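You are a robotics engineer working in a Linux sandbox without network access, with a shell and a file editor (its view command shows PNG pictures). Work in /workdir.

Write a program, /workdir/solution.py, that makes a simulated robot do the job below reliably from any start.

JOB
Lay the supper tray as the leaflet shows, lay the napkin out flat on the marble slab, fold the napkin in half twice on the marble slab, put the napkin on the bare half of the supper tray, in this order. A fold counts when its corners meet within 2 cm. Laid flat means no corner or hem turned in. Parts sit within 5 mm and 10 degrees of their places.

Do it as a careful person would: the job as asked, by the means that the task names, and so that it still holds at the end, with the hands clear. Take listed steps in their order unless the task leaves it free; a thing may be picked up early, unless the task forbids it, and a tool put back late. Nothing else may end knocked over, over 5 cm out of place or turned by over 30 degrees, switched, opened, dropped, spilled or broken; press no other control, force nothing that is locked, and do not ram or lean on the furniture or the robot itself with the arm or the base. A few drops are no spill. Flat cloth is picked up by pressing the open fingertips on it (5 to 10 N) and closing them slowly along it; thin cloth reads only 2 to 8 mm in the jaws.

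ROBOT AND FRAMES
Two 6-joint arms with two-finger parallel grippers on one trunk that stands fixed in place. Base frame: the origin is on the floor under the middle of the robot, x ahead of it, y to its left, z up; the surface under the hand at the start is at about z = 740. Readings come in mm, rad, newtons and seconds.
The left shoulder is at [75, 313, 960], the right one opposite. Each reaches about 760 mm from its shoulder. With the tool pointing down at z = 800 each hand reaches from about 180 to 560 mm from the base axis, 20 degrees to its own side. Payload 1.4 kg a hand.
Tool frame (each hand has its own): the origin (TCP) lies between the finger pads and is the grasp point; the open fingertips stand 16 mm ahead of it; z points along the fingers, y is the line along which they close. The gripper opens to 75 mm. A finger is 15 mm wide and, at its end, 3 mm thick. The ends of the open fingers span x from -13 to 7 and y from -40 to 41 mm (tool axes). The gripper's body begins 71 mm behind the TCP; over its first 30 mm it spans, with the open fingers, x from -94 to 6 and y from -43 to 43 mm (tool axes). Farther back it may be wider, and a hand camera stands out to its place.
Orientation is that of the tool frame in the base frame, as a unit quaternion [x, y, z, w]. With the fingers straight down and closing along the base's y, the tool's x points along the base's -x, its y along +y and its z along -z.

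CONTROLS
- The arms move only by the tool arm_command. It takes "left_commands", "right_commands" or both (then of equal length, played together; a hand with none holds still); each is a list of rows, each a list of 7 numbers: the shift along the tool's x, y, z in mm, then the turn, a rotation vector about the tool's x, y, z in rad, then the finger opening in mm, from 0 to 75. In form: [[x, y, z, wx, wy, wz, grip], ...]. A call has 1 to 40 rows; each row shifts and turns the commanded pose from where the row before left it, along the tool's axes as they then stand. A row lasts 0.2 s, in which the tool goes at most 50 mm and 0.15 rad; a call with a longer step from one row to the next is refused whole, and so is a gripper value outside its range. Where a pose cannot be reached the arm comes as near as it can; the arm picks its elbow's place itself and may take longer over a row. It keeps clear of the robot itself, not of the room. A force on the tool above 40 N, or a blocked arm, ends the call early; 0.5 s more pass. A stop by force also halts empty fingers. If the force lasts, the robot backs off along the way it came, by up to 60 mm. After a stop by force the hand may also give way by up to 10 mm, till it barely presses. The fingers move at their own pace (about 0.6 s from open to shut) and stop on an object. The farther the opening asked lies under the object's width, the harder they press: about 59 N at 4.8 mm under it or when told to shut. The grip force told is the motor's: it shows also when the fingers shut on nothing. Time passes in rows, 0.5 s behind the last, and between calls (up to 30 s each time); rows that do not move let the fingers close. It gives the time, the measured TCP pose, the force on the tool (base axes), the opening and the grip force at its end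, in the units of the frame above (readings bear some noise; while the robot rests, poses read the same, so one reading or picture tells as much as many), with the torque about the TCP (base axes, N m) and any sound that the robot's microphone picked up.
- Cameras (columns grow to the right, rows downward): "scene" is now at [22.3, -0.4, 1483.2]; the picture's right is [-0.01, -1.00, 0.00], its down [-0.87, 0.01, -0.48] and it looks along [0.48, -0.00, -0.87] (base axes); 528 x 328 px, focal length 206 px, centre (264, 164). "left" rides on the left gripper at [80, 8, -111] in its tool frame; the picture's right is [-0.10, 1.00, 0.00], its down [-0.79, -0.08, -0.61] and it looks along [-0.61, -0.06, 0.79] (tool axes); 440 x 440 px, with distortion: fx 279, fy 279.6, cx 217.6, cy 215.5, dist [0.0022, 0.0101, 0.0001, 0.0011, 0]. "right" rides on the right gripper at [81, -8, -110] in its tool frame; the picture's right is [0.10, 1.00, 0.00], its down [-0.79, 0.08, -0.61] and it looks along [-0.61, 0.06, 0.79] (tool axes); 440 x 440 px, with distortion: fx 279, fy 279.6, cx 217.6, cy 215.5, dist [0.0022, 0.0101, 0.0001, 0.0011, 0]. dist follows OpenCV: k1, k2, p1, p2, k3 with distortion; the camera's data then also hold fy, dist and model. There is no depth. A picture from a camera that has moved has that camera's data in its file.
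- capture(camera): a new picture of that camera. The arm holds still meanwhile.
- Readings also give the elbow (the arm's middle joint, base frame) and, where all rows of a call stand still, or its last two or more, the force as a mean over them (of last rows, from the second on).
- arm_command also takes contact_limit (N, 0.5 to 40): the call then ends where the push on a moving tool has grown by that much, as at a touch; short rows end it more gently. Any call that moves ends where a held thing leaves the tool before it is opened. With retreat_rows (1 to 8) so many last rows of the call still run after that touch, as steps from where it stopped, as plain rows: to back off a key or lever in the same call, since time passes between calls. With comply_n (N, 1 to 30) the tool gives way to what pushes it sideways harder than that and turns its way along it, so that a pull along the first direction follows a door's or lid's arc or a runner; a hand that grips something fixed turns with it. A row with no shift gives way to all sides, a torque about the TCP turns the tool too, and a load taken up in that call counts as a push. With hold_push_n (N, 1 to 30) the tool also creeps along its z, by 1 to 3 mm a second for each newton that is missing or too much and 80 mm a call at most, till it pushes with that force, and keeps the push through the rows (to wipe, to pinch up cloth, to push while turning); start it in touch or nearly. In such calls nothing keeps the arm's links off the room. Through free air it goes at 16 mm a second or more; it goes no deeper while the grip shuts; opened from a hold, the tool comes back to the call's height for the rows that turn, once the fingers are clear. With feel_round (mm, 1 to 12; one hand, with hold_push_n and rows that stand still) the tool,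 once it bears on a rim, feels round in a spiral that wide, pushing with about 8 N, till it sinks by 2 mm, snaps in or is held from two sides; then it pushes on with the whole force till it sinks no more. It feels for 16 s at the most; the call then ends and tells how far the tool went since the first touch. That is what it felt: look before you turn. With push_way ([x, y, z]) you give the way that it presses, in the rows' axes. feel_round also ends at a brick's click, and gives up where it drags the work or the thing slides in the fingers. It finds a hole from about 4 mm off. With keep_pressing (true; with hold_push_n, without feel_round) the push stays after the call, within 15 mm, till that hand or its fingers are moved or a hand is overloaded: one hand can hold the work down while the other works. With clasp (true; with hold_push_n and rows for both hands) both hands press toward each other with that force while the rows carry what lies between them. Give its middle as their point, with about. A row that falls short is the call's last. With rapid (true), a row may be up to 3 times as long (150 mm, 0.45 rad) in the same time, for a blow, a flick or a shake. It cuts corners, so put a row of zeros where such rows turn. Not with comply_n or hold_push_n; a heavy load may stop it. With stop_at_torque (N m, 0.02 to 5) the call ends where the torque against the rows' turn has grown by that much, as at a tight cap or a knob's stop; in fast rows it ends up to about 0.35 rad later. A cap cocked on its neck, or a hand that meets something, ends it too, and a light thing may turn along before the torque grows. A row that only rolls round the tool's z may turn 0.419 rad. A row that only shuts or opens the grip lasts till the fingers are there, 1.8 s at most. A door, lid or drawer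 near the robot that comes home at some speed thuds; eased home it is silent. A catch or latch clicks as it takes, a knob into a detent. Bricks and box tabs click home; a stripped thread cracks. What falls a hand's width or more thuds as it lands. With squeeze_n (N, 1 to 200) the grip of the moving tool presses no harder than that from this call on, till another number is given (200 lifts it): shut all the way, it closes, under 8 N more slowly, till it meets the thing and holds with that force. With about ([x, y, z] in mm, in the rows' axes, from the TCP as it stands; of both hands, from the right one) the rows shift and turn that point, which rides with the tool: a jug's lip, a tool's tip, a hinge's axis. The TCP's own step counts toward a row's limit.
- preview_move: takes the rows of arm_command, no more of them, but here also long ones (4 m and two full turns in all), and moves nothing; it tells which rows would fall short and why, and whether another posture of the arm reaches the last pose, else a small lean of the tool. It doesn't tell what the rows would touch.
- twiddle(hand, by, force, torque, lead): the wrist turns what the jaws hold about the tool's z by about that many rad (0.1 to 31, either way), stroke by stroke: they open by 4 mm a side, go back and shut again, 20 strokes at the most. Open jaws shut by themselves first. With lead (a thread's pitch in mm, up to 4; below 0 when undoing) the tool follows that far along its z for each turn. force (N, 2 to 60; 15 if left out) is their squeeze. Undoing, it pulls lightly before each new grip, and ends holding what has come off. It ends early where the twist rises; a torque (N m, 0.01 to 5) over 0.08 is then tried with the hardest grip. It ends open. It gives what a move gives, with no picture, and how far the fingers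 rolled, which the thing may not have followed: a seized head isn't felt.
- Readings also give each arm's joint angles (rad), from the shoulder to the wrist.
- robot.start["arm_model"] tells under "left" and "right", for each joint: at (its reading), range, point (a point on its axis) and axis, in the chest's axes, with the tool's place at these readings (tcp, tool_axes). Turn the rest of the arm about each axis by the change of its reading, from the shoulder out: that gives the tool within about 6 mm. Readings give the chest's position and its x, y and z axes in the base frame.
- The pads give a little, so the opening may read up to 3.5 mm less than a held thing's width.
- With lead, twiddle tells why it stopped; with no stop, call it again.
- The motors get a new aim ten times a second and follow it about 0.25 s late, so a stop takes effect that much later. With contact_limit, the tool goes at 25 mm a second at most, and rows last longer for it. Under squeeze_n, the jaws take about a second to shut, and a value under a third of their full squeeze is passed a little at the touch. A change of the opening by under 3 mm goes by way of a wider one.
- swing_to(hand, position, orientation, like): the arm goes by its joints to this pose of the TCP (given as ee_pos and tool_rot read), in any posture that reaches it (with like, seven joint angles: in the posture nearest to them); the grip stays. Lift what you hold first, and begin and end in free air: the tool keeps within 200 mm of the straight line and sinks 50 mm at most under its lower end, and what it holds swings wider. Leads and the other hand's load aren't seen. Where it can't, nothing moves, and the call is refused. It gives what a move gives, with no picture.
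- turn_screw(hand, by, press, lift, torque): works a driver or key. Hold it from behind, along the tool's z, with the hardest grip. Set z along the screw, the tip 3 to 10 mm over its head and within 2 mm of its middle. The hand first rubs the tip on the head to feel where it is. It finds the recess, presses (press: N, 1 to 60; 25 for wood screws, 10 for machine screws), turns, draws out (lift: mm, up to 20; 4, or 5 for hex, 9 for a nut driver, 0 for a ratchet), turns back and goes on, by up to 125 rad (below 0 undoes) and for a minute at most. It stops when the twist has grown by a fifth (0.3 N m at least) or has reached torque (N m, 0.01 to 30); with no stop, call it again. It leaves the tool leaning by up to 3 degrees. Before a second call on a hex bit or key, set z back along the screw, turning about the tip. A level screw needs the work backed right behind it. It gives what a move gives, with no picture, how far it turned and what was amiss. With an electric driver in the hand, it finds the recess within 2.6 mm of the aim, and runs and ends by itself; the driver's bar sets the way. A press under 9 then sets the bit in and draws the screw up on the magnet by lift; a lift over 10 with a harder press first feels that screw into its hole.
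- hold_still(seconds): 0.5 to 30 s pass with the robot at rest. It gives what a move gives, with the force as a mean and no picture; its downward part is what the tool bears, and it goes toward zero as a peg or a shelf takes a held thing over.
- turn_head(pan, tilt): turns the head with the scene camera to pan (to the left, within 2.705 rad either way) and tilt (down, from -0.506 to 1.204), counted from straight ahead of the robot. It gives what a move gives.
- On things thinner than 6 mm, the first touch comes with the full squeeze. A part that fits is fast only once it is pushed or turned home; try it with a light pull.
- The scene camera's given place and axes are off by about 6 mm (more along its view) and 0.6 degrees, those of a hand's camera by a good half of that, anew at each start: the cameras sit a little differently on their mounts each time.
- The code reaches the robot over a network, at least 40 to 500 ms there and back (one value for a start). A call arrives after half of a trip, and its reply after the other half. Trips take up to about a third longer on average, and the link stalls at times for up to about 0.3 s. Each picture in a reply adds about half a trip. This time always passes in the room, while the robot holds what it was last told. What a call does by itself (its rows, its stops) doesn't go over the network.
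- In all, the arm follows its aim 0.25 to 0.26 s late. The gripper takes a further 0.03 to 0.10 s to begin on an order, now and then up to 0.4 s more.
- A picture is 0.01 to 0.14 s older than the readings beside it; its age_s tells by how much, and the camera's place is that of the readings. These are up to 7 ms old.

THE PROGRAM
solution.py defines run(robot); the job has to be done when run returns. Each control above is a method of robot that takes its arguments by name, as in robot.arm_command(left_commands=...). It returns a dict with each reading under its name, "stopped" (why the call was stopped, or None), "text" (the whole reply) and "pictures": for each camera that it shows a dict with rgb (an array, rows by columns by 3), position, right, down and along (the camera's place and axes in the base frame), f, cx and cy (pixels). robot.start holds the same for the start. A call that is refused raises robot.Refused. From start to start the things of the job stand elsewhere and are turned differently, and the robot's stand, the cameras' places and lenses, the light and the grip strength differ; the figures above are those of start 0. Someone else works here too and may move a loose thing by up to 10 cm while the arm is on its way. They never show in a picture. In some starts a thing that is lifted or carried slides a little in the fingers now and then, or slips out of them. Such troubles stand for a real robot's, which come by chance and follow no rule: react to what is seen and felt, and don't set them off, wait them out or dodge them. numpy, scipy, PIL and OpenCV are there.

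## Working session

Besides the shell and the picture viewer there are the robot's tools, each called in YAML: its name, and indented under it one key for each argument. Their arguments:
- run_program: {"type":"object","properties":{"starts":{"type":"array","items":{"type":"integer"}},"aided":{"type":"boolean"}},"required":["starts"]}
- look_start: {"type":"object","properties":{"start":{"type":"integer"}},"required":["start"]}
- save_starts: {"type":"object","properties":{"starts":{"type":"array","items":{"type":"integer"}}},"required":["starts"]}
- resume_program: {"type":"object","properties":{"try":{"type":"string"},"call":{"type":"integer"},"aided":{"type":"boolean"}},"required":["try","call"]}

Start 0 reads:
time_s: 0.0
left_ee_pos: [239.2, 494.5, 984.6]
left_tool_rot: [-0.007, 1.0, 0.004, -0.009]
left_wrist_force: [1.0, -0.4, 0.4]
left_wrist_torque: [0.01, -0.03, 0.0]
left_opening: 75.0
left_grasp_force: 0.1
left_joint angles: [-0.707, 0.099, 0.0, 1.707, 1.344, 1.588, -0.693]
left_elbow: [94.9, 329.9, 1223.1]
right_ee_pos: [322.7, -86.9, 956.2]
right_tool_rot: [-0.01, 1.0, 0.002, 0.006]
right_wrist_force: [-0.5, -0.5, 0.3]
right_wrist_torque: [0.05, 0.01, -0.01]
right_opening: 75.0
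right_grasp_force: 0.1
right_joint angles: [0.611, 0.384, 0.0, 1.457, 1.288, 1.576, 0.592]
right_elbow: [157.0, -232.1, 1205.0]
chest position: [0.1, -0.1, 959.9]
chest axes: [[1.0, 0.0004, 0.0], [-0.0004, 1.0, 0.0], [0.0, 0.0, 1.0]]
head pan, tilt: [-0.005, 1.065]
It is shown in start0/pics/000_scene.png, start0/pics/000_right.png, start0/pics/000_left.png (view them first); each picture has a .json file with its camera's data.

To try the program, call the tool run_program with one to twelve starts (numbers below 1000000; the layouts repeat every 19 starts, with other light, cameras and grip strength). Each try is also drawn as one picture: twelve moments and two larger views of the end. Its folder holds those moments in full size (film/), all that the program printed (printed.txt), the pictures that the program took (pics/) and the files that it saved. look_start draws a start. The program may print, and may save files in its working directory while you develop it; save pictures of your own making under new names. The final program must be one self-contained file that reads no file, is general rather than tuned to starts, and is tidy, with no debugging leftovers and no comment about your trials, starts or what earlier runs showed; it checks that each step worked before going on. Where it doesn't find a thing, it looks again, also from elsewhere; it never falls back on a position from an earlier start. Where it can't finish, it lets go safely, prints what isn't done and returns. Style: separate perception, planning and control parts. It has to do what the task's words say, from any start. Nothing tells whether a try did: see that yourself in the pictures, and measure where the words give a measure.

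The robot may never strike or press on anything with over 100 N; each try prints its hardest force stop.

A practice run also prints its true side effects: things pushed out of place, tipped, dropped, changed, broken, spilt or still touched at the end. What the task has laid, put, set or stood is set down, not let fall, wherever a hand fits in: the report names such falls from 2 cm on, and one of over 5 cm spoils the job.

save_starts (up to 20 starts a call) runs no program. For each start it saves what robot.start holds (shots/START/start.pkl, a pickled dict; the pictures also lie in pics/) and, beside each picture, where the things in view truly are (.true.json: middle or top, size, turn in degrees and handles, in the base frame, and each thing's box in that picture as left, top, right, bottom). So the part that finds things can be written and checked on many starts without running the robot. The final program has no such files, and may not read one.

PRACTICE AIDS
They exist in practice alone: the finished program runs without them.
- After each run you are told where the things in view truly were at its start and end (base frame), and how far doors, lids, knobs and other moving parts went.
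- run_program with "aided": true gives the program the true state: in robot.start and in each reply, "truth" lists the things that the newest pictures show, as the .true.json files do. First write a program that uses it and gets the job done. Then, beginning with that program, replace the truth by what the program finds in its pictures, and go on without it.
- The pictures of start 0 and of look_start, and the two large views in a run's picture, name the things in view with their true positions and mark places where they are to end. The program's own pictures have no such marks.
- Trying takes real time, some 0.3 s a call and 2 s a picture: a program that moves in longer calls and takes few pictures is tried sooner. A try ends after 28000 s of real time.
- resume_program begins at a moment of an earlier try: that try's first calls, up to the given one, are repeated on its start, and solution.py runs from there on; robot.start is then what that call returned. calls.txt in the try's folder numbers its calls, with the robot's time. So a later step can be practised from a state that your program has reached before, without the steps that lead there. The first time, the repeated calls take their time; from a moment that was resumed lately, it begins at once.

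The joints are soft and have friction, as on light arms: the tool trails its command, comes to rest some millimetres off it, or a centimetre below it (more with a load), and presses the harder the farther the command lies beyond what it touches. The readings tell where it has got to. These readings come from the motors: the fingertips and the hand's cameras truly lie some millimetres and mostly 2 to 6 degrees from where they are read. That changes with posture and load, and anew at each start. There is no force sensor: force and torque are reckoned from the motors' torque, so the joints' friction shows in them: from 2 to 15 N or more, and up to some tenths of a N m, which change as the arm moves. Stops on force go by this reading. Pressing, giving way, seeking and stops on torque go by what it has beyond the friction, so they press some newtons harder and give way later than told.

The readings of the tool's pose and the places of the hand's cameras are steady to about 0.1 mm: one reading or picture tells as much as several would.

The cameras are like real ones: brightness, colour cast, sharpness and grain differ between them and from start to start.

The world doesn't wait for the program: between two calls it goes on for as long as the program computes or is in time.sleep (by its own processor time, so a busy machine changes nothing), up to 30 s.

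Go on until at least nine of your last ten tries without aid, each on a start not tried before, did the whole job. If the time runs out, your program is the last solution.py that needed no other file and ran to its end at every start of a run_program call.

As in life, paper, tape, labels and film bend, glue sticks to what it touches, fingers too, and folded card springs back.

```bash
cd /workdir && ls -laR . | head -50 && cat start0/pics/*.json; nproc; free -g; python3 -c "import cv2, scipy, numpy; print(cv2.__version__, scipy.__version__, numpy.__version__)"; pip list 2>/dev/null
```

```text
.:
total 16
drwxr-xr-x  4 agent agent 4096 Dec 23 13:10 .
drwxr-xr-x 22 root  root  4096 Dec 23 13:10 ..
drwxr-xr-x  2 agent agent 4096 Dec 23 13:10 pics
drwxr-xr-x  3 agent agent 4096 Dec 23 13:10 start0

./pics:
total 8
drwxr-xr-x 2 agent agent 4096 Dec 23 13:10 .
drwxr-xr-x 4 agent agent 4096 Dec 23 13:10 ..

./start0:
total 12
drwxr-xr-x 3 agent agent 4096 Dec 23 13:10 .
drwxr-xr-x 4 agent agent 4096 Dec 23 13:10 ..
drwxr-xr-x 2 agent agent 4096 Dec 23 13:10 pics

./start0/pics:
total 856
drwxr-xr-x 2 agent agent   4096 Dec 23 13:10 .
drwxr-xr-x 3 agent agent   4096 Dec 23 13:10 ..
-rw-r--r-- 1 agent agent    274 Jan  1  1970 000_left.json
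-rw-r--r-- 1 agent agent 287101 Jan  1  1970 000_left.png
-rw-r--r-- 1 agent agent    271 Jan  1  1970 000_right.json
-rw-r--r-- 1 agent agent 280925 Jan  1  1970 000_right.png
-rw-r--r-- 1 agent agent    191 Jan  1  1970 000_scene.json
-rw-r--r-- 1 agent agent 282140 Jan  1  1970 000_scene.png
{"position": [161.2, 500.7, 1096.1], "right": [0.0843, 0.9964, 0.0074], "down": [0.7991, -0.0721, 0.5969], "along": [0.5953, -0.0444, -0.8022], "f": 279.0, "cx": 217.6, "cy": 215.5, "fy": 279.6, "dist": [0.0022, 0.0101, 0.0001, 0.0011, 0], "model": "radial", "age_s": 0.089}{"position": [241.4, -96.0, 1065.8], "right": [-0.1169, 0.9932, 0.0015], "down": [0.7778, 0.0906, 0.6218], "along": [0.6174, 0.074, -0.7831], "f": 279.0, "cx": 217.6, "cy": 215.5, "fy": 279.6, "dist": [0.0022, 0.0101, 0.0001, 0.0011, 0], "model": "radial", "age_s": 0.09}{"position": [22.3, -0.4, 1483.2], "right": [-0.0057, -1.0, 0.0], "down": [-0.8749, 0.005, -0.4842], "along": [0.4842, -0.0028, -0.8749], "f": 206.3, "cx": 264.0, "cy": 164.0, "age_s": 0.096}2
               total        used        free      shared  buff/cache   available
Mem:               3           0           3           0           0           3
Swap:              0           0           0
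4.12.0 1.16.1 2.3.5
```

View /workdir/start0/pics/000_scene.png

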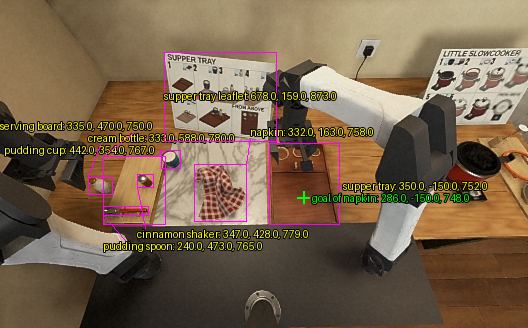

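View /workdir/start0/pics/000_right.png

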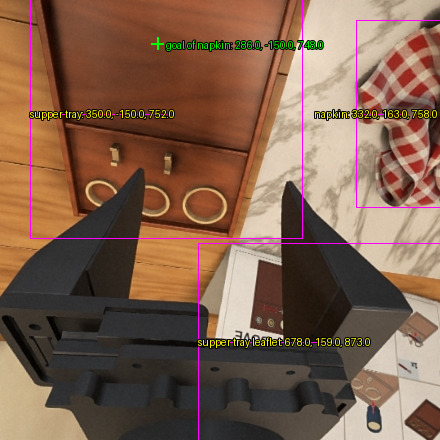

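View /workdir/start0/pics/000_left.png

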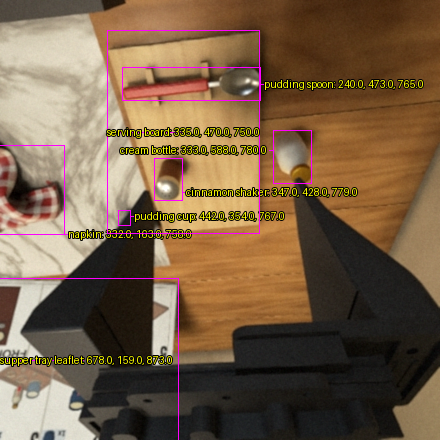

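save_starts:
  starts: [0,1,2,3,4,5,6,7,8,9,10,11,12,13,14,15,16,17,18,19]

```text
shots/0: start.pkl, pics/000_scene.true.json, pics/000_right.true.json, pics/000_left.true.json
shots/1: start.pkl, pics/000_scene.true.json, pics/000_right.true.json, pics/000_left.true.json
shots/2: start.pkl, pics/000_scene.true.json, pics/000_right.true.json, pics/000_left.true.json
shots/3: start.pkl, pics/000_scene.true.json, pics/000_right.true.json, pics/000_left.true.json
shots/4: start.pkl, pics/000_scene.true.json, pics/000_right.true.json, pics/000_left.true.json
shots/5: start.pkl, pics/000_scene.true.json, pics/000_right.true.json, pics/000_left.true.json
shots/6: start.pkl, pics/000_scene.true.json, pics/000_right.true.json, pics/000_left.true.json
shots/7: start.pkl, pics/000_scene.true.json, pics/000_right.true.json, pics/000_left.true.json
shots/8: start.pkl, pics/000_scene.true.json, pics/000_right.true.json, pics/000_left.true.json
shots/9: start.pkl, pics/000_scene.true.json, pics/000_right.true.json, pics/000_left.true.json
shots/10: start.pkl, pics/000_scene.true.json, pics/000_right.true.json, pics/000_left.true.json
shots/11: start.pkl, pics/000_scene.true.json, pics/000_right.true.json, pics/000_left.true.json
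shots/12: start.pkl, pics/000_scene.true.json, pics/000_right.true.json, pics/000_left.true.json
shots/13: start.pkl, pics/000_scene.true.json, pics/000_right.true.json, pics/000_left.true.json
shots/14: start.pkl, pics/000_scene.true.json, pics/000_right.true.json, pics/000_left.true.json
shots/15: start.pkl, pics/000_scene.true.json, pics/000_right.true.json, pics/000_left.true.json
shots/16: start.pkl, pics/000_scene.true.json, pics/000_right.true.json, pics/000_left.true.json
shots/17: start.pkl, pics/000_scene.true.json, pics/000_right.true.json, pics/000_left.true.json
shots/18: start.pkl, pics/000_scene.true.json, pics/000_right.true.json, pics/000_left.true.json
shots/19: start.pkl, pics/000_scene.true.json, pics/000_right.true.json, pics/000_left.true.json
```

look_start:
  start: 1

```text
time_s: 0.0
left_ee_pos: [286.2, 170.9, 994.4]
left_tool_rot: [0.002, 1.0, -0.012, 0.0]
left_wrist_force: [0.1, 0.1, -0.1]
left_wrist_torque: [0.02, -0.01, 0.0]
left_opening: 75.0
left_grasp_force: 0.1
left_joint angles: [0.435, 0.094, 0.0, 1.669, 1.367, 1.55, 0.429]
left_elbow: [101.0, 281.1, 1222.9]
right_ee_pos: [310.0, -122.1, 955.2]
right_tool_rot: [-0.007, 1.0, 0.011, 0.002]
right_wrist_force: [-0.1, -0.2, -0.2]
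right_wrist_torque: [0.03, -0.01, -0.04]
right_opening: 75.0
right_grasp_force: 0.1
right_joint angles: [0.538, 0.264, 0.0, 1.625, 1.237, 1.553, 0.524]
right_elbow: [136.0, -255.0, 1215.0]
chest position: [0.0, -0.2, 960.0]
chest axes: [[1.0, 0.0, 0.0], [0.0, 1.0, 0.0], [0.0, 0.0, 1.0]]
pictures: runs/002_start1/pics/000_scene.png, runs/002_start1/pics/000_right.png, runs/002_start1/pics/000_left.png
```

```bash
cd /workdir && cat shots/0/pics/000_scene.true.json; echo; cat shots/1/pics/000_scene.true.json; echo; python3 -c "
import pickle
d=pickle.load(open('shots/0/start.pkl','rb'))
for k,v in d.items():
    if k=='pictures':
        for c,p in v.items(): print(c,{a:(b if a!='rgb' else b.shape) for a,b in p.items()})
    else: print(k,v)
"; ls shots/0/pics
```

```text
{"time_s": 0.0, "things": [{"name": "pudding cup", "centre": [442.0, 354.0, 767.0], "size": [56.0, 56.0, 55.0], "yaw": -177.0, "tilt": 0, "foot_top_z": [740.0, 795.0], "box": [161, 150, 180, 168]}, {"name": "cream bottle", "centre": [333.0, 588.0, 780.0], "size": [38.0, 38.0, 80.0], "yaw": 135.0, "tilt": 0, "foot_top_z": [740.0, 820.0], "box": [88, 177, 112, 194]}, {"name": "cinnamon shaker", "centre": [347.0, 428.0, 779.0], "size": [31.0, 31.0, 58.0], "yaw": 28.0, "tilt": 0, "foot_top_z": [750.0, 808.0], "box": [137, 174, 153, 187]}, {"name": "pudding spoon", "centre": [240.0, 473.0, 765.0], "size": [149.0, 29.0, 11.0], "yaw": -90.0, "tilt": 0, "foot_top_z": [760.0, 771.0], "box": [103, 206, 148, 215]}, {"name": "napkin", "centre": [332.0, 163.0, 758.0], "corners": [[205.0, 209.0, 741.0], [257.0, 74.0, 741.0], [419.0, 150.0, 761.0], [409.0, 241.0, 741.0]], "top_z": 800.0, "own_corners": [[353.0, 241.0, 741.0], [363.0, 116.0, 741.0], [297.0, 61.0, 741.0], [220.0, 209.0, 741.0]], "lies_open": 0.32, "box":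 [194, 164, 246, 221]}, {"name": "marble slab", "top": [365.0, 180.0, 740.0], "size": [400.0, 400.0], "yaw": -90.0}, {"name": "bare half of the supper tray", "top": [286.0, -150.0, 748.0], "size": [210.0, 192.0], "yaw": -90.0}, {"name": "supper tray", "centre": [350.0, -150.0, 752.0], "size": [230.0, 340.0, 24.0], "yaw": -90.0, "tilt": 0, "foot_top_z": [740.0, 764.0], "box": [269, 143, 339, 224]}, {"name": "serving board", "centre": [335.0, 470.0, 750.0], "size": [160.0, 270.0, 20.0], "yaw": -90.0, "tilt": 0, "foot_top_z": [740.0, 760.0], "box": [103, 156, 165, 224]}, {"name": "supper tray leaflet", "centre": [678.0, 159.0, 873.0], "size": [420.0, 193.0, 265.0], "yaw": -100.0, "tilt": 0, "foot_top_z": [740.0, 1005.0], "box": [164, 52, 276, 141]}]}
{"time_s": 0.0, "things": [{"name": "pudding cup", "centre": [477.0, 576.0, 773.0], "size": [56.0, 56.0, 55.0], "yaw": 139.0, "tilt": 17, "foot_top_z": [735.0, 811.0], "box": [153, 247, 174, 264]}, {"name": "cream bottle", "centre": [296.0, 362.0, 780.0], "size": [38.0, 38.0, 80.0], "yaw": 69.0, "tilt": 0, "foot_top_z": [740.0, 820.0], "box": [239, 236, 250, 252]}, {"name": "cinnamon shaker", "centre": [365.0, 348.0, 769.0], "size": [31.0, 31.0, 58.0], "yaw": -90.0, "tilt": 0, "foot_top_z": [740.0, 798.0], "box": [228, 223, 238, 236]}, {"name": "pudding spoon", "centre": [300.0, 492.0, 765.0], "size": [149.0, 29.0, 11.0], "yaw": -93.0, "tilt": 0, "foot_top_z": [760.0, 771.0], "box": [200, 255, 234, 289]}, {"name": "napkin", "centre": [382.0, 163.0, 758.0], "corners": [[255.0, 209.0, 741.0], [307.0, 74.0, 741.0], [469.0, 150.0, 761.0], [459.0, 241.0, 741.0]], "top_z": 800.0, "own_corners": [[403.0, 241.0, 741.0], [413.0, 116.0, 741.0], [347.0, 61.0, 741.0], [270.0, 209.0, 741.0]], "lies_open": 0.32, "box": [236, 178, 294, 224]},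 {"name": "marble slab", "top": [415.0, 180.0, 740.0], "size": [400.0, 400.0], "yaw": -90.0}, {"name": "bare half of the supper tray", "top": [336.0, -150.0, 748.0], "size": [210.0, 192.0], "yaw": -90.0}, {"name": "supper tray", "centre": [400.0, -150.0, 752.0], "size": [230.0, 340.0, 24.0], "yaw": -90.0, "tilt": 0, "foot_top_z": [740.0, 764.0], "box": [260, 113, 351, 165]}, {"name": "serving board", "centre": [395.0, 483.0, 750.0], "size": [160.0, 270.0, 20.0], "yaw": -93.0, "tilt": 0, "foot_top_z": [740.0, 760.0], "box": [161, 214, 243, 299]}]}
stopped None
text time_s: 0.0
left_ee_pos: [239.2, 494.5, 984.6]
left_tool_rot: [-0.007, 1.0, 0.004, -0.009]
left_wrist_force: [1.0, -0.4, 0.4]
left_wrist_torque: [0.01, -0.03, 0.0]
left_opening: 75.0
left_grasp_force: 0.1
left_joint angles: [-0.707, 0.099, 0.0, 1.707, 1.344, 1.588, -0.693]
left_elbow: [94.9, 329.9, 1223.1]
right_ee_pos: [322.7, -86.9, 956.2]
right_tool_rot: [-0.01, 1.0, 0.002, 0.006]
right_wrist_force: [-0.5, -0.5, 0.3]
right_wrist_torque: [0.05, 0.01, -0.01]
right_opening: 75.0
right_grasp_force: 0.1
right_joint angles: [0.611, 0.384, 0.0, 1.457, 1.288, 1.576, 0.592]
right_elbow: [157.0, -232.1, 1205.0]
chest position: [0.1, -0.1, 959.9]
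chest axes: [[1.0, 0.0004, 0.0], [-0.0004, 1.0, 0.0], [0.0, 0.0, 1.0]]
head pan, tilt: [-0.005, 1.065]
time_s 0.0
left_ee_pos [239.2, 494.5, 984.6]
left_tool_rot [-0.007, 1.0, 0.004, -0.009]
left_wrist_force [1.0, -0.4, 0.4]
left_wrist_torque [0.01, -0.03, 0.0]
left_opening 75.0
left_grasp_force 0.1
left_joint angles [-0.707, 0.099, 0.0, 1.707, 1.344, 1.588, -0.693]
left_elbow [94.9, 329.9, 1223.1]
right_ee_pos [322.7, -86.9, 956.2]
right_tool_rot [-0.01, 1.0, 0.002, 0.006]
right_wrist_force [-0.5, -0.5, 0.3]
right_wrist_torque [0.05, 0.01, -0.01]
right_opening 75.0
right_grasp_force 0.1
right_joint angles [0.611, 0.384, 0.0, 1.457, 1.288, 1.576, 0.592]
right_elbow [157.0, -232.1, 1205.0]
chest position [0.1, -0.1, 959.9]
chest axes [[1.0, 0.0004, 0.0], [-0.0004, 1.0, 0.0], [0.0, 0.0, 1.0]]
head pan, tilt [-0.005, 1.065]
scene {'position': array([ 2.2300e+01, -4.0000e-01,  1.4832e+03]), 'right': array([-0.0057, -1.    ,  0.    ]), 'down': array([-0.8749,  0.005 , -0.4842]), 'along': array([ 0.4842, -0.0028, -0.8749]), 'f': 206.3, 'cx': 264.0, 'cy': 164.0, 'age_s': 0.096, 'rgb': (328, 528, 3)}
right {'position': array([ 241.4,  -96. , 1065.8]), 'right': array([-0.1169,  0.9932,  0.0015]), 'down': array([0.7778, 0.0906, 0.6218]), 'along': array([ 0.6174,  0.074 , -0.7831]), 'f': 279.0, 'cx': 217.6, 'cy': 215.5, 'fy': 279.6, 'dist': array([0.0022, 0.0101, 0.0001, 0.0011, 0.    ]), 'model': 'radial', 'age_s': 0.09, 'rgb': (440, 440, 3)}
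left {'position': array([ 161.2,  500.7, 1096.1]), 'right': array([0.0843, 0.9964, 0.0074]), 'down': array([ 0.7991, -0.0721,  0.5969]), 'along': array([ 0.5953, -0.0444, -0.8022]), 'f': 279.0, 'cx': 217.6, 'cy': 215.5, 'fy': 279.6, 'dist': array([0.0022, 0.0101, 0.0001, 0.0011, 0.    ]), 'model': 'radial', 'age_s': 0.089, 'rgb': (440, 440, 3)}
arm_model {'left': {'at': [-0.70721, 0.09879, 0.0, 1.70693, 1.34373, 1.58877, -0.69359], 'range': [[-2.58309, 3.01942], [-1.53589, 2.05949], [0.0, 0.0], [0.03491, 3.05433], [-1.53589, 1.53589], [0.03491, 3.10669], [-2.05949, 2.05949]], 'point': [[60.0, 300.0, -40.9], [75.2, 313.0, 0.0], [75.2, 313.0, 0.0], [95.0, 329.9, 262.7], [286.7, 493.8, 264.1], [316.3, 519.1, 189.8], [285.7, 493.7, 154.8]], 'axis': [[0.0, 0.0, -1.0], [-0.6498, 0.7601, 0.0], [0.0, 0.0, 0.0], [-0.6498, 0.7601, 0.0], [-0.6498, 0.7601, 0.0], [0.7601, 0.6497, -0.0077], [0.0176, -0.0087, 0.9998]], 'slides': [False, False, False, False, False, False, False], 'tcp': [239.4, 494.3, 24.6], 'tool_axes': [[-0.9998, -0.0136, 0.0175], [-0.0135, 0.9999, 0.0089], [-0.0176, 0.0087, -0.9998]]}, 'right': {'at': [0.61104, 0.38362, 0.0, 1.45805, 1.2877, 1.57568, 0.59132], 'range': [[-2.58309, 3.01942], [-1.53589, 2.05949], [0.0, 0.0], [0.03491, 3.05433], [-1.53589, 1.53589], [0.03491, 3.10669], [-2.05949, 2.05949]], 'point': [[60.0, -300.0, -40.9], [76.4, -288.5, 0.0], [76.4, -288.5, 0.0], [157.3, -231.8, 244.8], [363.8, -87.2, 237.1], [396.9, -64.0, 163.5], [365.0, -86.6, 127.8]], 'axis': [[0.0, 0.0, 1.0], [-0.5737, 0.8191, 0.0], [0.0, 0.0, 0.0], [-0.5737, 0.8191, 0.0], [-0.5737, 0.8191, 0.0], [-0.819, -0.5737, -0.0121], [0.0128, 0.003, -0.9999]], 'slides': [False, False, False, False, False, False, False], 'tcp': [322.7, -87.1, -3.8], 'tool_axes': [[-0.9997, -0.0197, -0.0128],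 [-0.0197, 0.9998, 0.0027], [0.0128, 0.003, -0.9999]]}}
000_left.json
000_left.png
000_left.true.json
000_right.json
000_right.png
000_right.true.json
000_scene.json
000_scene.png
000_scene.true.json
```

```bash
cd /workdir && mkdir -p tmp && python3 -c "
import cv2, numpy as np
for k in range(2):
    ims=[cv2.imread(f'shots/{i}/pics/000_scene.png') for i in range(k*9,k*9+9)]
    cv2.imwrite(f'tmp/m{k}.png',np.vstack([np.hstack(ims[j*3:j*3+3]) for j in range(3)]))
"
```

```text
(no output)
```

View /workdir/tmp/m0.png

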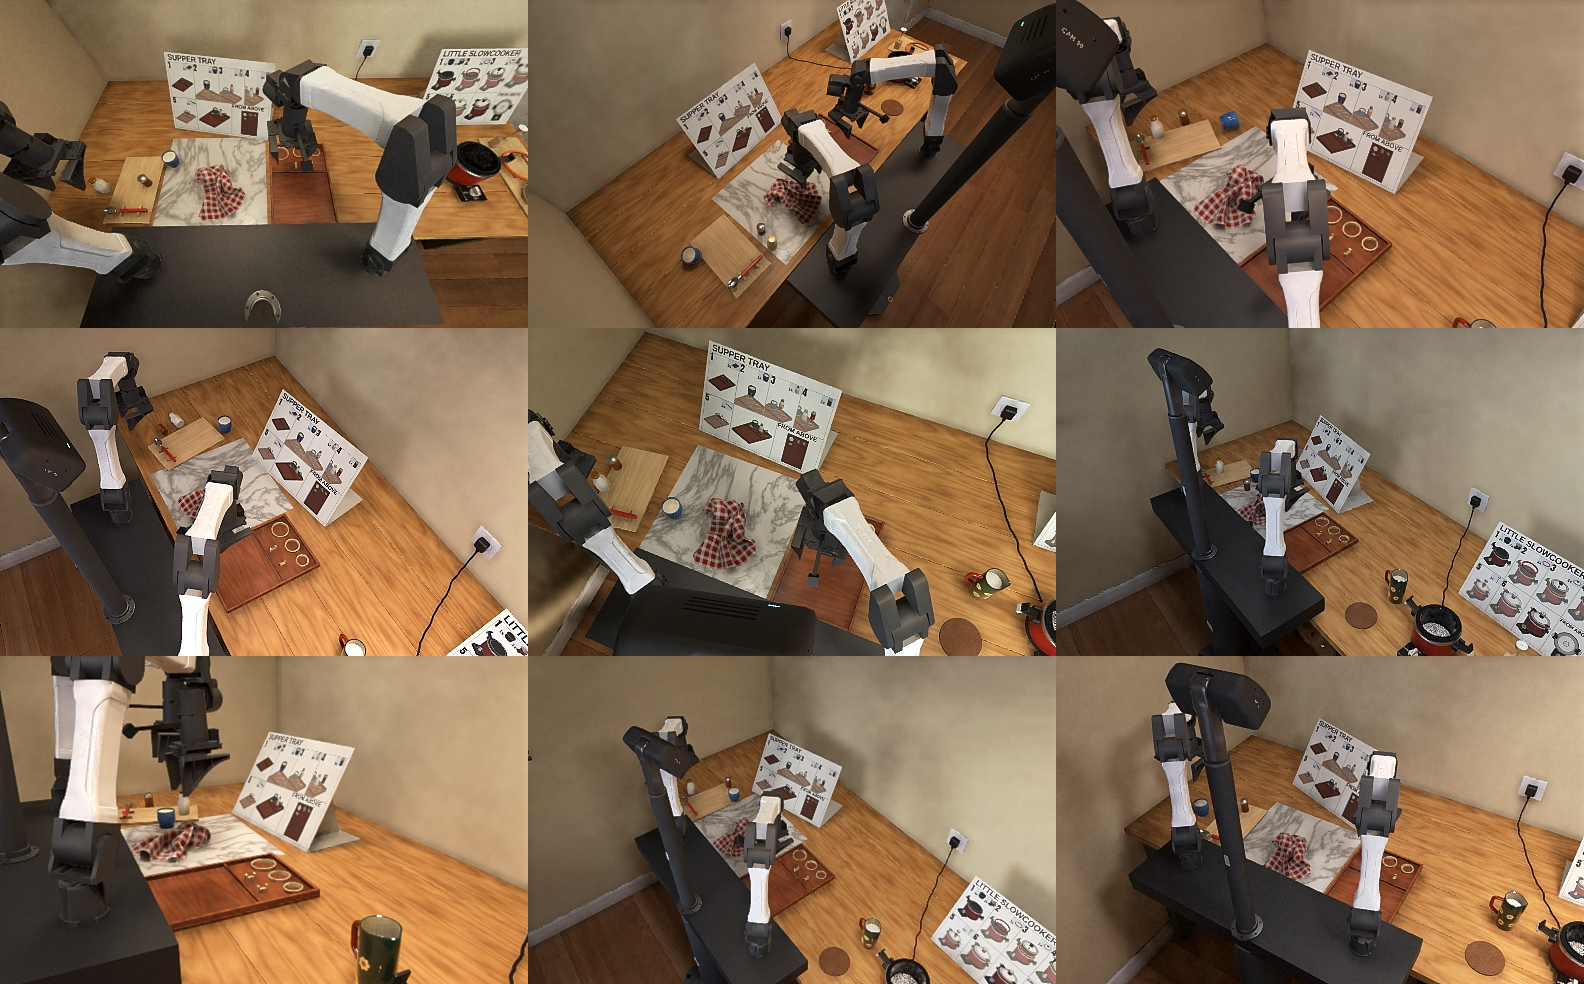

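View /workdir/tmp/m1.png

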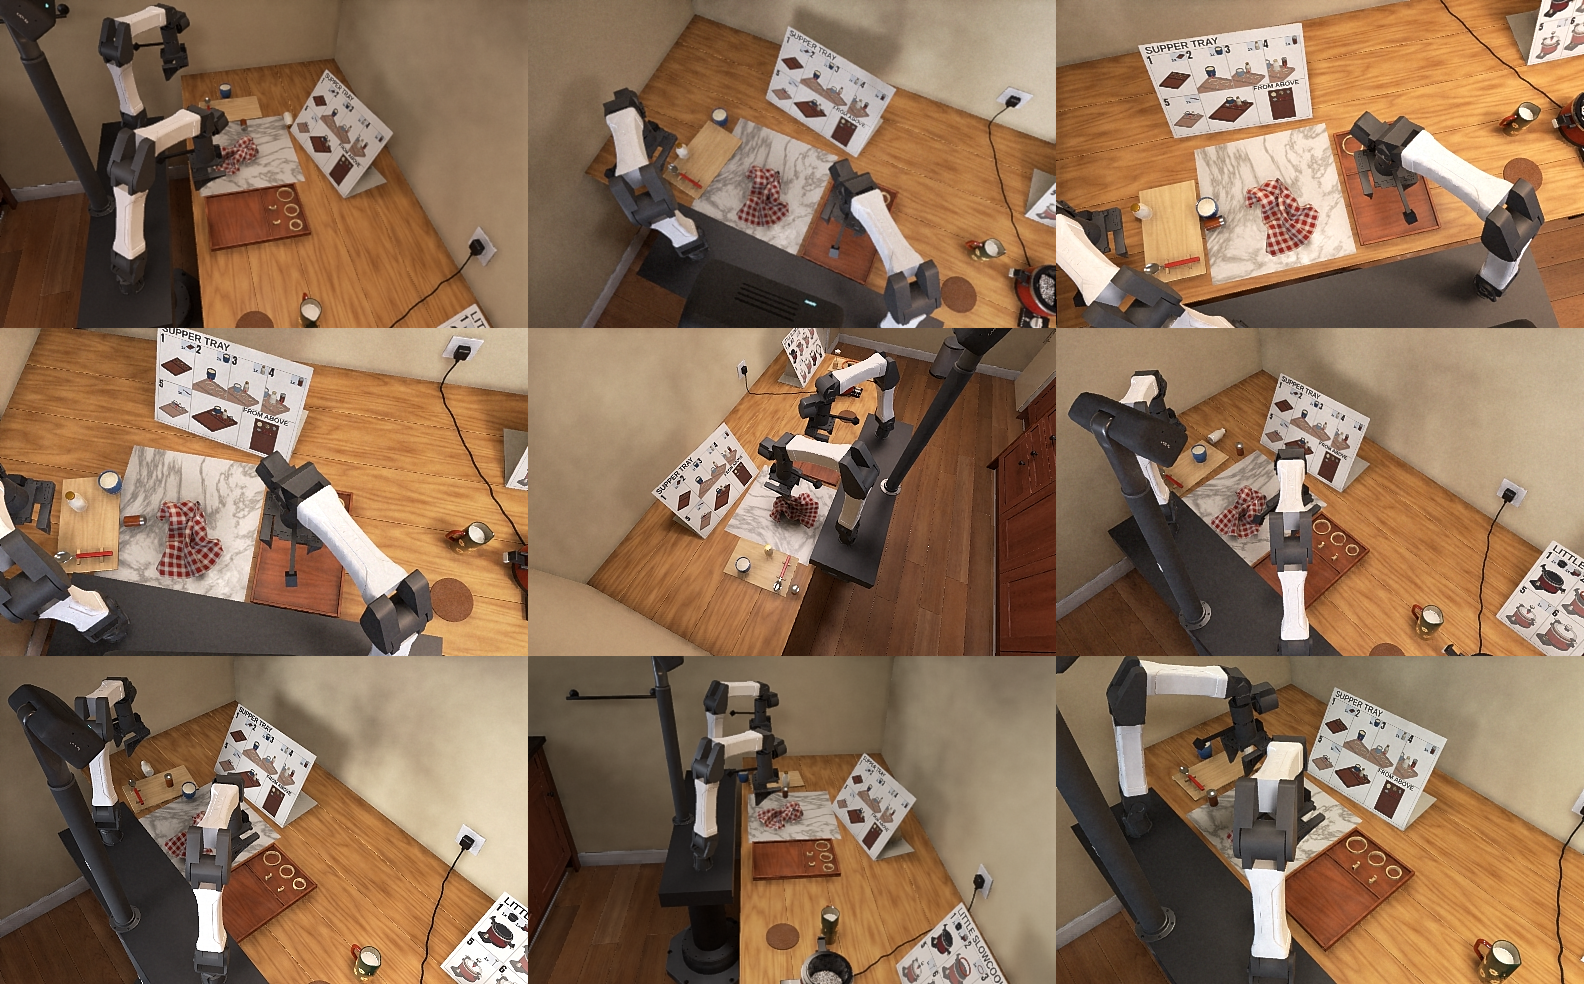

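```bash
cd /workdir && cat > tab.py <<'E'
import json,pickle,sys,glob
for s in map(int,sys.argv[1:]):
    th={}
    for f in glob.glob(f'shots/{s}/pics/*.true.json'):
        for t in json.load(open(f))['things']: th[t['name']]=t
    d=pickle.load(open(f'shots/{s}/start.pkl','rb'))
    p=d['pictures']['scene']
    print('==',s,'cam',p['position'],p['along'].round(2),p['f'],'head' if 'head pan, tilt' in d else '', 'L',d['left_ee_pos'],'R',d['right_ee_pos'])
    o=''
    for n,k in [('pudding cup','cup'),('cream bottle','bot'),('cinnamon shaker','shk'),('pudding spoon','spn'),('supper tray','tray'),('serving board','brd'),('supper tray leaflet','leaf')]:
        if n in th:
            t=th[n]; o+=f" {k}{[int(v) for v in t['centre']]}y{int(t['yaw'])}"+(f"T{t['tilt']}" if t['tilt'] else '')
    print(o.replace(', ',','))
    if 'napkin' in th: print('  nap',th['napkin']['centre'],th['napkin']['lies_open'],th['napkin']['own_corners'][0], 'slab',th.get('marble slab',{}).get('top'),th.get('marble slab',{}).get('yaw'))
E
python3 tab.py $(seq 0 19)
```

```text
== 0 cam [ 2.2300e+01 -4.0000e-01  1.4832e+03] [ 0.48 -0.   -0.87] 206.3 head L [239.2, 494.5, 984.6] R [322.7, -86.9, 956.2]
 cup[442,354,767]y-177 bot[333,588,780]y135 shk[347,428,779]y28 spn[240,473,765]y-90 tray[350,-150,752]y-90 brd[335,470,750]y-90 leaf[678,159,873]y-100
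  nap [332.0, 163.0, 758.0] 0.32 [353.0, 241.0, 741.0] slab [365.0, 180.0, 740.0] -90.0
== 1 cam [  17.6  585.1 1811. ] [ 0.36 -0.42 -0.83] 296.5  L [286.2, 170.9, 994.4] R [310.0, -122.1, 955.2]
 cup[477,576,773]y139T17 bot[296,362,780]y69 shk[365,348,769]y-90 spn[300,492,765]y-93 tray[400,-150,752]y-90 brd[395,483,750]y-93
  nap [382.0, 163.0, 758.0] 0.32 [403.0, 241.0, 741.0] slab [415.0, 180.0, 740.0] -90.0
== 2 cam [ -65.2 -452.7 1708.7] [ 0.48  0.5  -0.72] 433.0  L [185.8, 623.4, 955.5] R [266.5, 34.8, 958.3]
 cup[500,589,767]y71T90 bot[296,707,790]y-2 shk[398,712,769]y-132 spn[220,666,765]y-108 tray[350,0,752]y-90 brd[309,633,750]y-108
  nap [332.0, 313.0, 758.0] 0.32 [353.0, 391.0, 741.0] slab [365.0, 330.0, 740.0] -90.0
== 3 cam [  74.3 -633.3 2084.3] [ 0.29  0.52 -0.8 ] 450.6  L [202.8, 618.7, 954.6] R [267.1, 23.7, 957.4]
 cup[571,608,767]y56 bot[408,746,759]y-171T90 shk[337,726,755]y12T89 spn[305,595,765]y-79 tray[400,0,752]y-90 brd[399,609,750]y-79
  nap [382.0, 313.0, 758.0] 0.32 [403.0, 391.0, 741.0] slab [415.0, 330.0, 740.0] -90.0
== 4 cam [ -33.2  -69.6 1934. ] [ 0.4   0.16 -0.9 ] 432.1  L [214.2, 617.5, 956.0] R [272.7, -17.1, 955.4]
 cup[322,435,767]y55 bot[317,672,790]y147 shk[393,674,779]y-1 spn[250,596,765]y-82 tray[350,-50,752]y-90 brd[345,605,750]y-82
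  nap [332.0, 263.0, 758.0] 0.32 [353.0, 341.0, 741.0] slab [365.0, 280.0, 740.0] -90.0
== 5 cam [ -467.3 -1187.   2001.2] [ 0.5   0.64 -0.59] 450.6  L [263.4, 583.8, 955.8] R [270.6, -42.7, 954.8]
 cup[428,424,767]y161 bot[320,587,790]y132 shk[353,385,769]y-53 spn[239,574,765]y-100 tray[350,-100,752]y-90 brd[331,554,750]y-100
  nap [332.0, 213.0, 758.0] 0.32 [353.0, 291.0, 741.0] slab None None
== 6 cam [  43.7 -944.1 1199.6] [ 0.4   0.86 -0.31] 450.6  L [300.7, 259.6, 988.7] R [272.4, -46.0, 975.0]
 cup[339,390,767]y-132 bot[415,464,790]y-134 shk[332,616,769]y-71 spn[245,539,765]y-106 tray[350,-100,752]y-90 brd[335,510,750]y-106 leaf[690,229,873]y-84
  nap [332.0, 213.0, 758.0] 0.32 [353.0, 291.0, 741.0] slab [365.0, 230.0, 740.0] -90.0
== 7 cam [-307.8 -988.2 2239.8] [ 0.43  0.57 -0.7 ] 450.6  L [222.1, 610.0, 956.7] R [270.8, -21.8, 956.0]
 cup[439,498,777]y-133 bot[298,679,780]y-99 shk[463,596,779]y175 spn[234,567,765]y-92 tray[350,-50,752]y-90 brd[328,559,750]y-92
  nap [332.0, 263.0, 758.0] 0.32 [353.0, 341.0, 741.0] slab [365.0, 280.0, 740.0] -90.0
== 8 cam [-582.9 -545.  1894.4] [ 0.65  0.38 -0.65] 450.6  L [313.9, 538.9, 956.5] R [356.9, -170.9, 955.2]
 cup[359,544,767]y29 shk[448,400,779]y-92 spn[258,385,765]y-85 tray[350,-200,752]y-90 brd[352,391,750]y-85
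  nap [332.0, 113.0, 758.0] 0.32 [353.0, 191.0, 741.0] slab None None
== 9 cam [ 309.3 -913.6 1902.6] [ 0.14  0.68 -0.72] 408.0  L [203.5, 512.4, 1003.4] R [267.9, -30.6, 956.2]
 cup[438,676,767]y165 bot[680,415,759]y176T90 shk[485,430,755]y-3T89 spn[347,563,765]y-91 tray[450,-50,752]y-90 brd[442,558,750]y-91
  nap [432.0, 263.0, 758.0] 0.32 [453.0, 341.0, 741.0] slab [465.0, 280.0, 740.0] -90.0
== 10 cam [  17.5  -18.3 1964.4] [ 0.34  0.15 -0.93] 364.4  L [210.3, 516.4, 983.5] R [268.0, -61.5, 954.5]
 cup[523,489,767]y-138 bot[343,545,790]y62 shk[371,628,769]y-80 spn[264,494,765]y-99 tray[350,-100,752]y-90 brd[357,475,750]y-99
  nap [332.0, 213.0, 758.0] 0.32 [353.0, 291.0, 741.0] slab [365.0, 230.0, 740.0] -90.0
== 11 cam [  88.1  100.2 1954.5] [ 0.31 -0.07 -0.95] 431.7  L [302.3, 551.4, 956.8] R [314.9, -102.5, 955.8]
 cup[420,357,767]y3 bot[449,534,790]y-136 shk[380,345,755]y-173T89 spn[290,473,765]y-90 tray[400,-150,752]y-90 brd[385,470,750]y-90
  nap [382.0, 163.0, 758.0] 0.32 [403.0, 241.0, 741.0] slab [415.0, 180.0, 740.0] -90.0
== 12 cam [  27.9  -41.  1917.9] [ 0.36  0.06 -0.93] 450.6  L [229.0, 507.2, 957.7] R [271.3, -55.3, 999.4]
 cup[424,445,777]y-162 bot[355,519,790]y118 shk[337,358,755]y-164T89 spn[220,461,765]y-75 tray[350,-100,752]y-90 brd[312,482,750]y-75
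  nap [332.0, 213.0, 758.0] 0.32 [353.0, 291.0, 741.0] slab [365.0, 230.0, 740.0] -90.0
== 13 cam [ 111.8  712.3 1768.1] [ 0.21 -0.49 -0.85] 247.8  L [312.9, 243.6, 954.1] R [269.8, -41.8, 986.7]
 cup[396,541,777]y153 bot[331,447,790]y67 shk[176,541,769]y83 spn[244,503,765]y-87 tray[350,-100,752]y-90 brd[339,504,750]y-87 leaf[689,282,873]y-96
  nap [332.0, 213.0, 758.0] 0.32 [353.0, 291.0, 741.0] slab [365.0, 230.0, 740.0] -90.0
== 14 cam [-189.1 -615.4 2038.9] [ 0.45  0.46 -0.77] 450.6  L [184.5, 524.3, 988.3] R [273.2, -15.3, 986.0]
 cup[367,590,777]y-175 bot[495,648,759]y96T90 shk[503,511,769]y-60 spn[217,576,765]y-83 tray[350,-50,752]y-90 brd[311,584,750]y-83
  nap [332.0, 263.0, 758.0] 0.32 [353.0, 341.0, 741.0] slab [365.0, 280.0, 740.0] -90.0
== 15 cam [-128.  -750.7 2022.3] [ 0.4   0.52 -0.75] 450.6  L [256.9, 586.4, 955.7] R [266.6, -53.4, 979.1]
 cup[411,411,773]y-178T17 bot[351,653,759]y-8T90 shk[379,508,779]y56 spn[249,541,765]y-99 tray[350,-100,752]y-90 brd[342,522,750]y-99
  nap [332.0, 213.0, 758.0] 0.32 [353.0, 291.0, 741.0] slab None None
== 16 cam [  257.8 -1564.2  1907.9] [ 0.07  0.82 -0.56] 450.6  L [241.8, 486.3, 997.9] R [259.5, -86.1, 1003.1]
 cup[194,518,767]y136 bot[409,434,790]y99 shk[399,339,769]y-159 spn[267,491,765]y-84 tray[400,-150,752]y-90 brd[362,498,750]y-84
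  nap [382.0, 163.0, 758.0] 0.32 [403.0, 241.0, 741.0] slab [415.0, 180.0, 740.0] -90.0
== 17 cam [ -88.  -605.5 1705. ] [ 0.46  0.5  -0.73] 423.3  L [354.8, 233.8, 954.2] R [265.0, -57.3, 956.2]
 cup[427,599,767]y-156 bot[531,471,790]y18 shk[311,361,769]y-157 spn[311,491,765]y-91 tray[400,-150,752]y-90 brd[406,486,750]y-91 leaf[751,83,873]y-85
  nap [382.0, 163.0, 758.0] 0.32 [403.0, 241.0, 741.0] slab [415.0, 180.0, 740.0] -90.0
== 18 cam [ 471.1 -795.5 1555.3] [-0.04  0.72 -0.7 ] 284.1  L [215.1, 508.8, 1003.4] R [268.6, -24.2, 956.5]
 cup[270,391,767]y-120 bot[377,408,780]y-12 shk[397,623,779]y-169 spn[274,551,765]y-80 tray[350,-100,752]y-90 brd[368,565,750]y-80
  nap [332.0, 213.0, 758.0] 0.32 [353.0, 291.0, 741.0] slab [365.0, 230.0, 740.0] -90.0
== 19 cam [  25.1    3.9 1486.1] [ 0.52  0.03 -0.85] 255.5 head L [239.7, 494.8, 992.7] R [325.0, -76.9, 956.1]
 cup[442,354,767]y-177 bot[333,588,780]y135 shk[347,428,779]y28 spn[240,473,765]y-90 tray[350,-150,752]y-90 brd[335,470,750]y-90 leaf[678,158,873]y-100
  nap [332.0, 163.0, 758.0] 0.32 [353.0, 241.0, 741.0] slab [365.0, 180.0, 740.0] -90.0
```

```bash
cd /workdir && python3 -c "
import cv2, numpy as np
a=cv2.imread('shots/12/pics/000_scene.png')[0:140,140:330]
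b=cv2.imread('shots/11/pics/000_scene.png')[10:150,75:265]
cv2.imwrite('tmp/a.png',cv2.resize(np.hstack([a,b]),None,fx=4,fy=4,interpolation=cv2.INTER_CUBIC))
"
```

```text
(no output)
```

View /workdir/tmp/a.png

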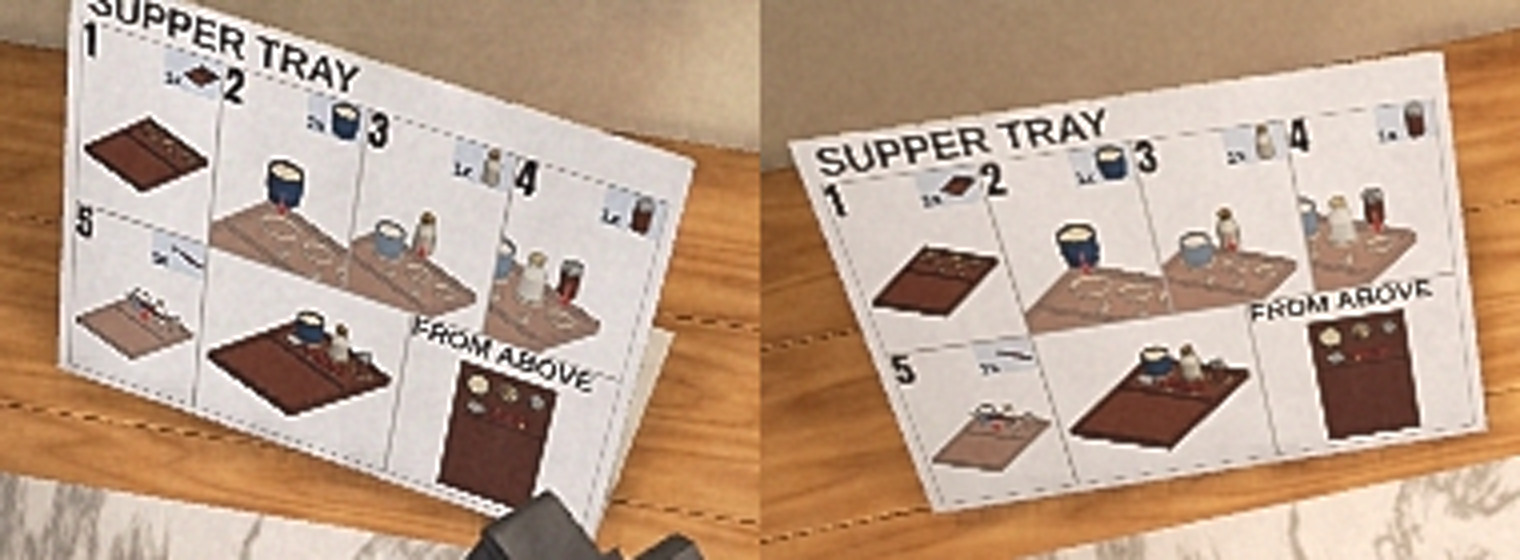

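```bash
cd /workdir && python3 -c "
import cv2, numpy as np
L=[cv2.imread(f'shots/{i}/pics/000_left.png') for i in (2,3,11,15)]
R=[cv2.imread(f'shots/{i}/pics/000_right.png') for i in (0,8,11)]+[cv2.imread('shots/17/pics/000_left.png')]
cv2.imwrite('tmp/a.png',np.vstack([np.hstack(L),np.hstack(R)]))
import pickle
for s in range(6):
    d=pickle.load(open(f'shots/{s}/start.pkl','rb'))
    for c in ('left','right','scene'):
        p=d['pictures'][c]; print(s,c,p['rgb'].shape,p['f'],p.get('fy'),p['cx'],p['cy'],p.get('dist'),p.get('model'))
"
```

```text
0 left (440, 440, 3) 279.0 279.6 217.6 215.5 [0.0022 0.0101 0.0001 0.0011 0.    ] radial
0 right (440, 440, 3) 279.0 279.6 217.6 215.5 [0.0022 0.0101 0.0001 0.0011 0.    ] radial
0 scene (328, 528, 3) 206.3 None 264.0 164.0 None None
1 left (440, 440, 3) 279.0 279.6 217.6 215.5 [0.0022 0.0101 0.0001 0.0011 0.    ] radial
1 right (440, 440, 3) 279.0 279.6 217.6 215.5 [0.0022 0.0101 0.0001 0.0011 0.    ] radial
1 scene (328, 528, 3) 296.5 None 264.0 164.0 None None
2 left (440, 440, 3) 279.0 279.6 217.6 215.5 [0.0022 0.0101 0.0001 0.0011 0.    ] radial
2 right (440, 440, 3) 279.0 279.6 217.6 215.5 [0.0022 0.0101 0.0001 0.0011 0.    ] radial
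2 scene (328, 528, 3) 433.0 None 264.0 164.0 None None
3 left (440, 440, 3) 279.0 279.6 217.6 215.5 [0.0022 0.0101 0.0001 0.0011 0.    ] radial
3 right (440, 440, 3) 279.0 279.6 217.6 215.5 [0.0022 0.0101 0.0001 0.0011 0.    ] radial
3 scene (328, 528, 3) 450.6 None 264.0 164.0 None None
4 left (440, 440, 3) 279.0 279.6 217.6 215.5 [0.0022 0.0101 0.0001 0.0011 0.    ] radial
4 right (440, 440, 3) 279.0 279.6 217.6 215.5 [0.0022 0.0101 0.0001 0.0011 0.    ] radial
4 scene (328, 528, 3) 432.1 None 264.0 164.0 None None
5 left (440, 440, 3) 279.0 279.6 217.6 215.5 [0.0022 0.0101 0.0001 0.0011 0.    ] radial
5 right (440, 440, 3) 279.0 279.6 217.6 215.5 [0.0022 0.0101 0.0001 0.0011 0.    ] radial
5 scene (328, 528, 3) 450.6 None 264.0 164.0 None None
```

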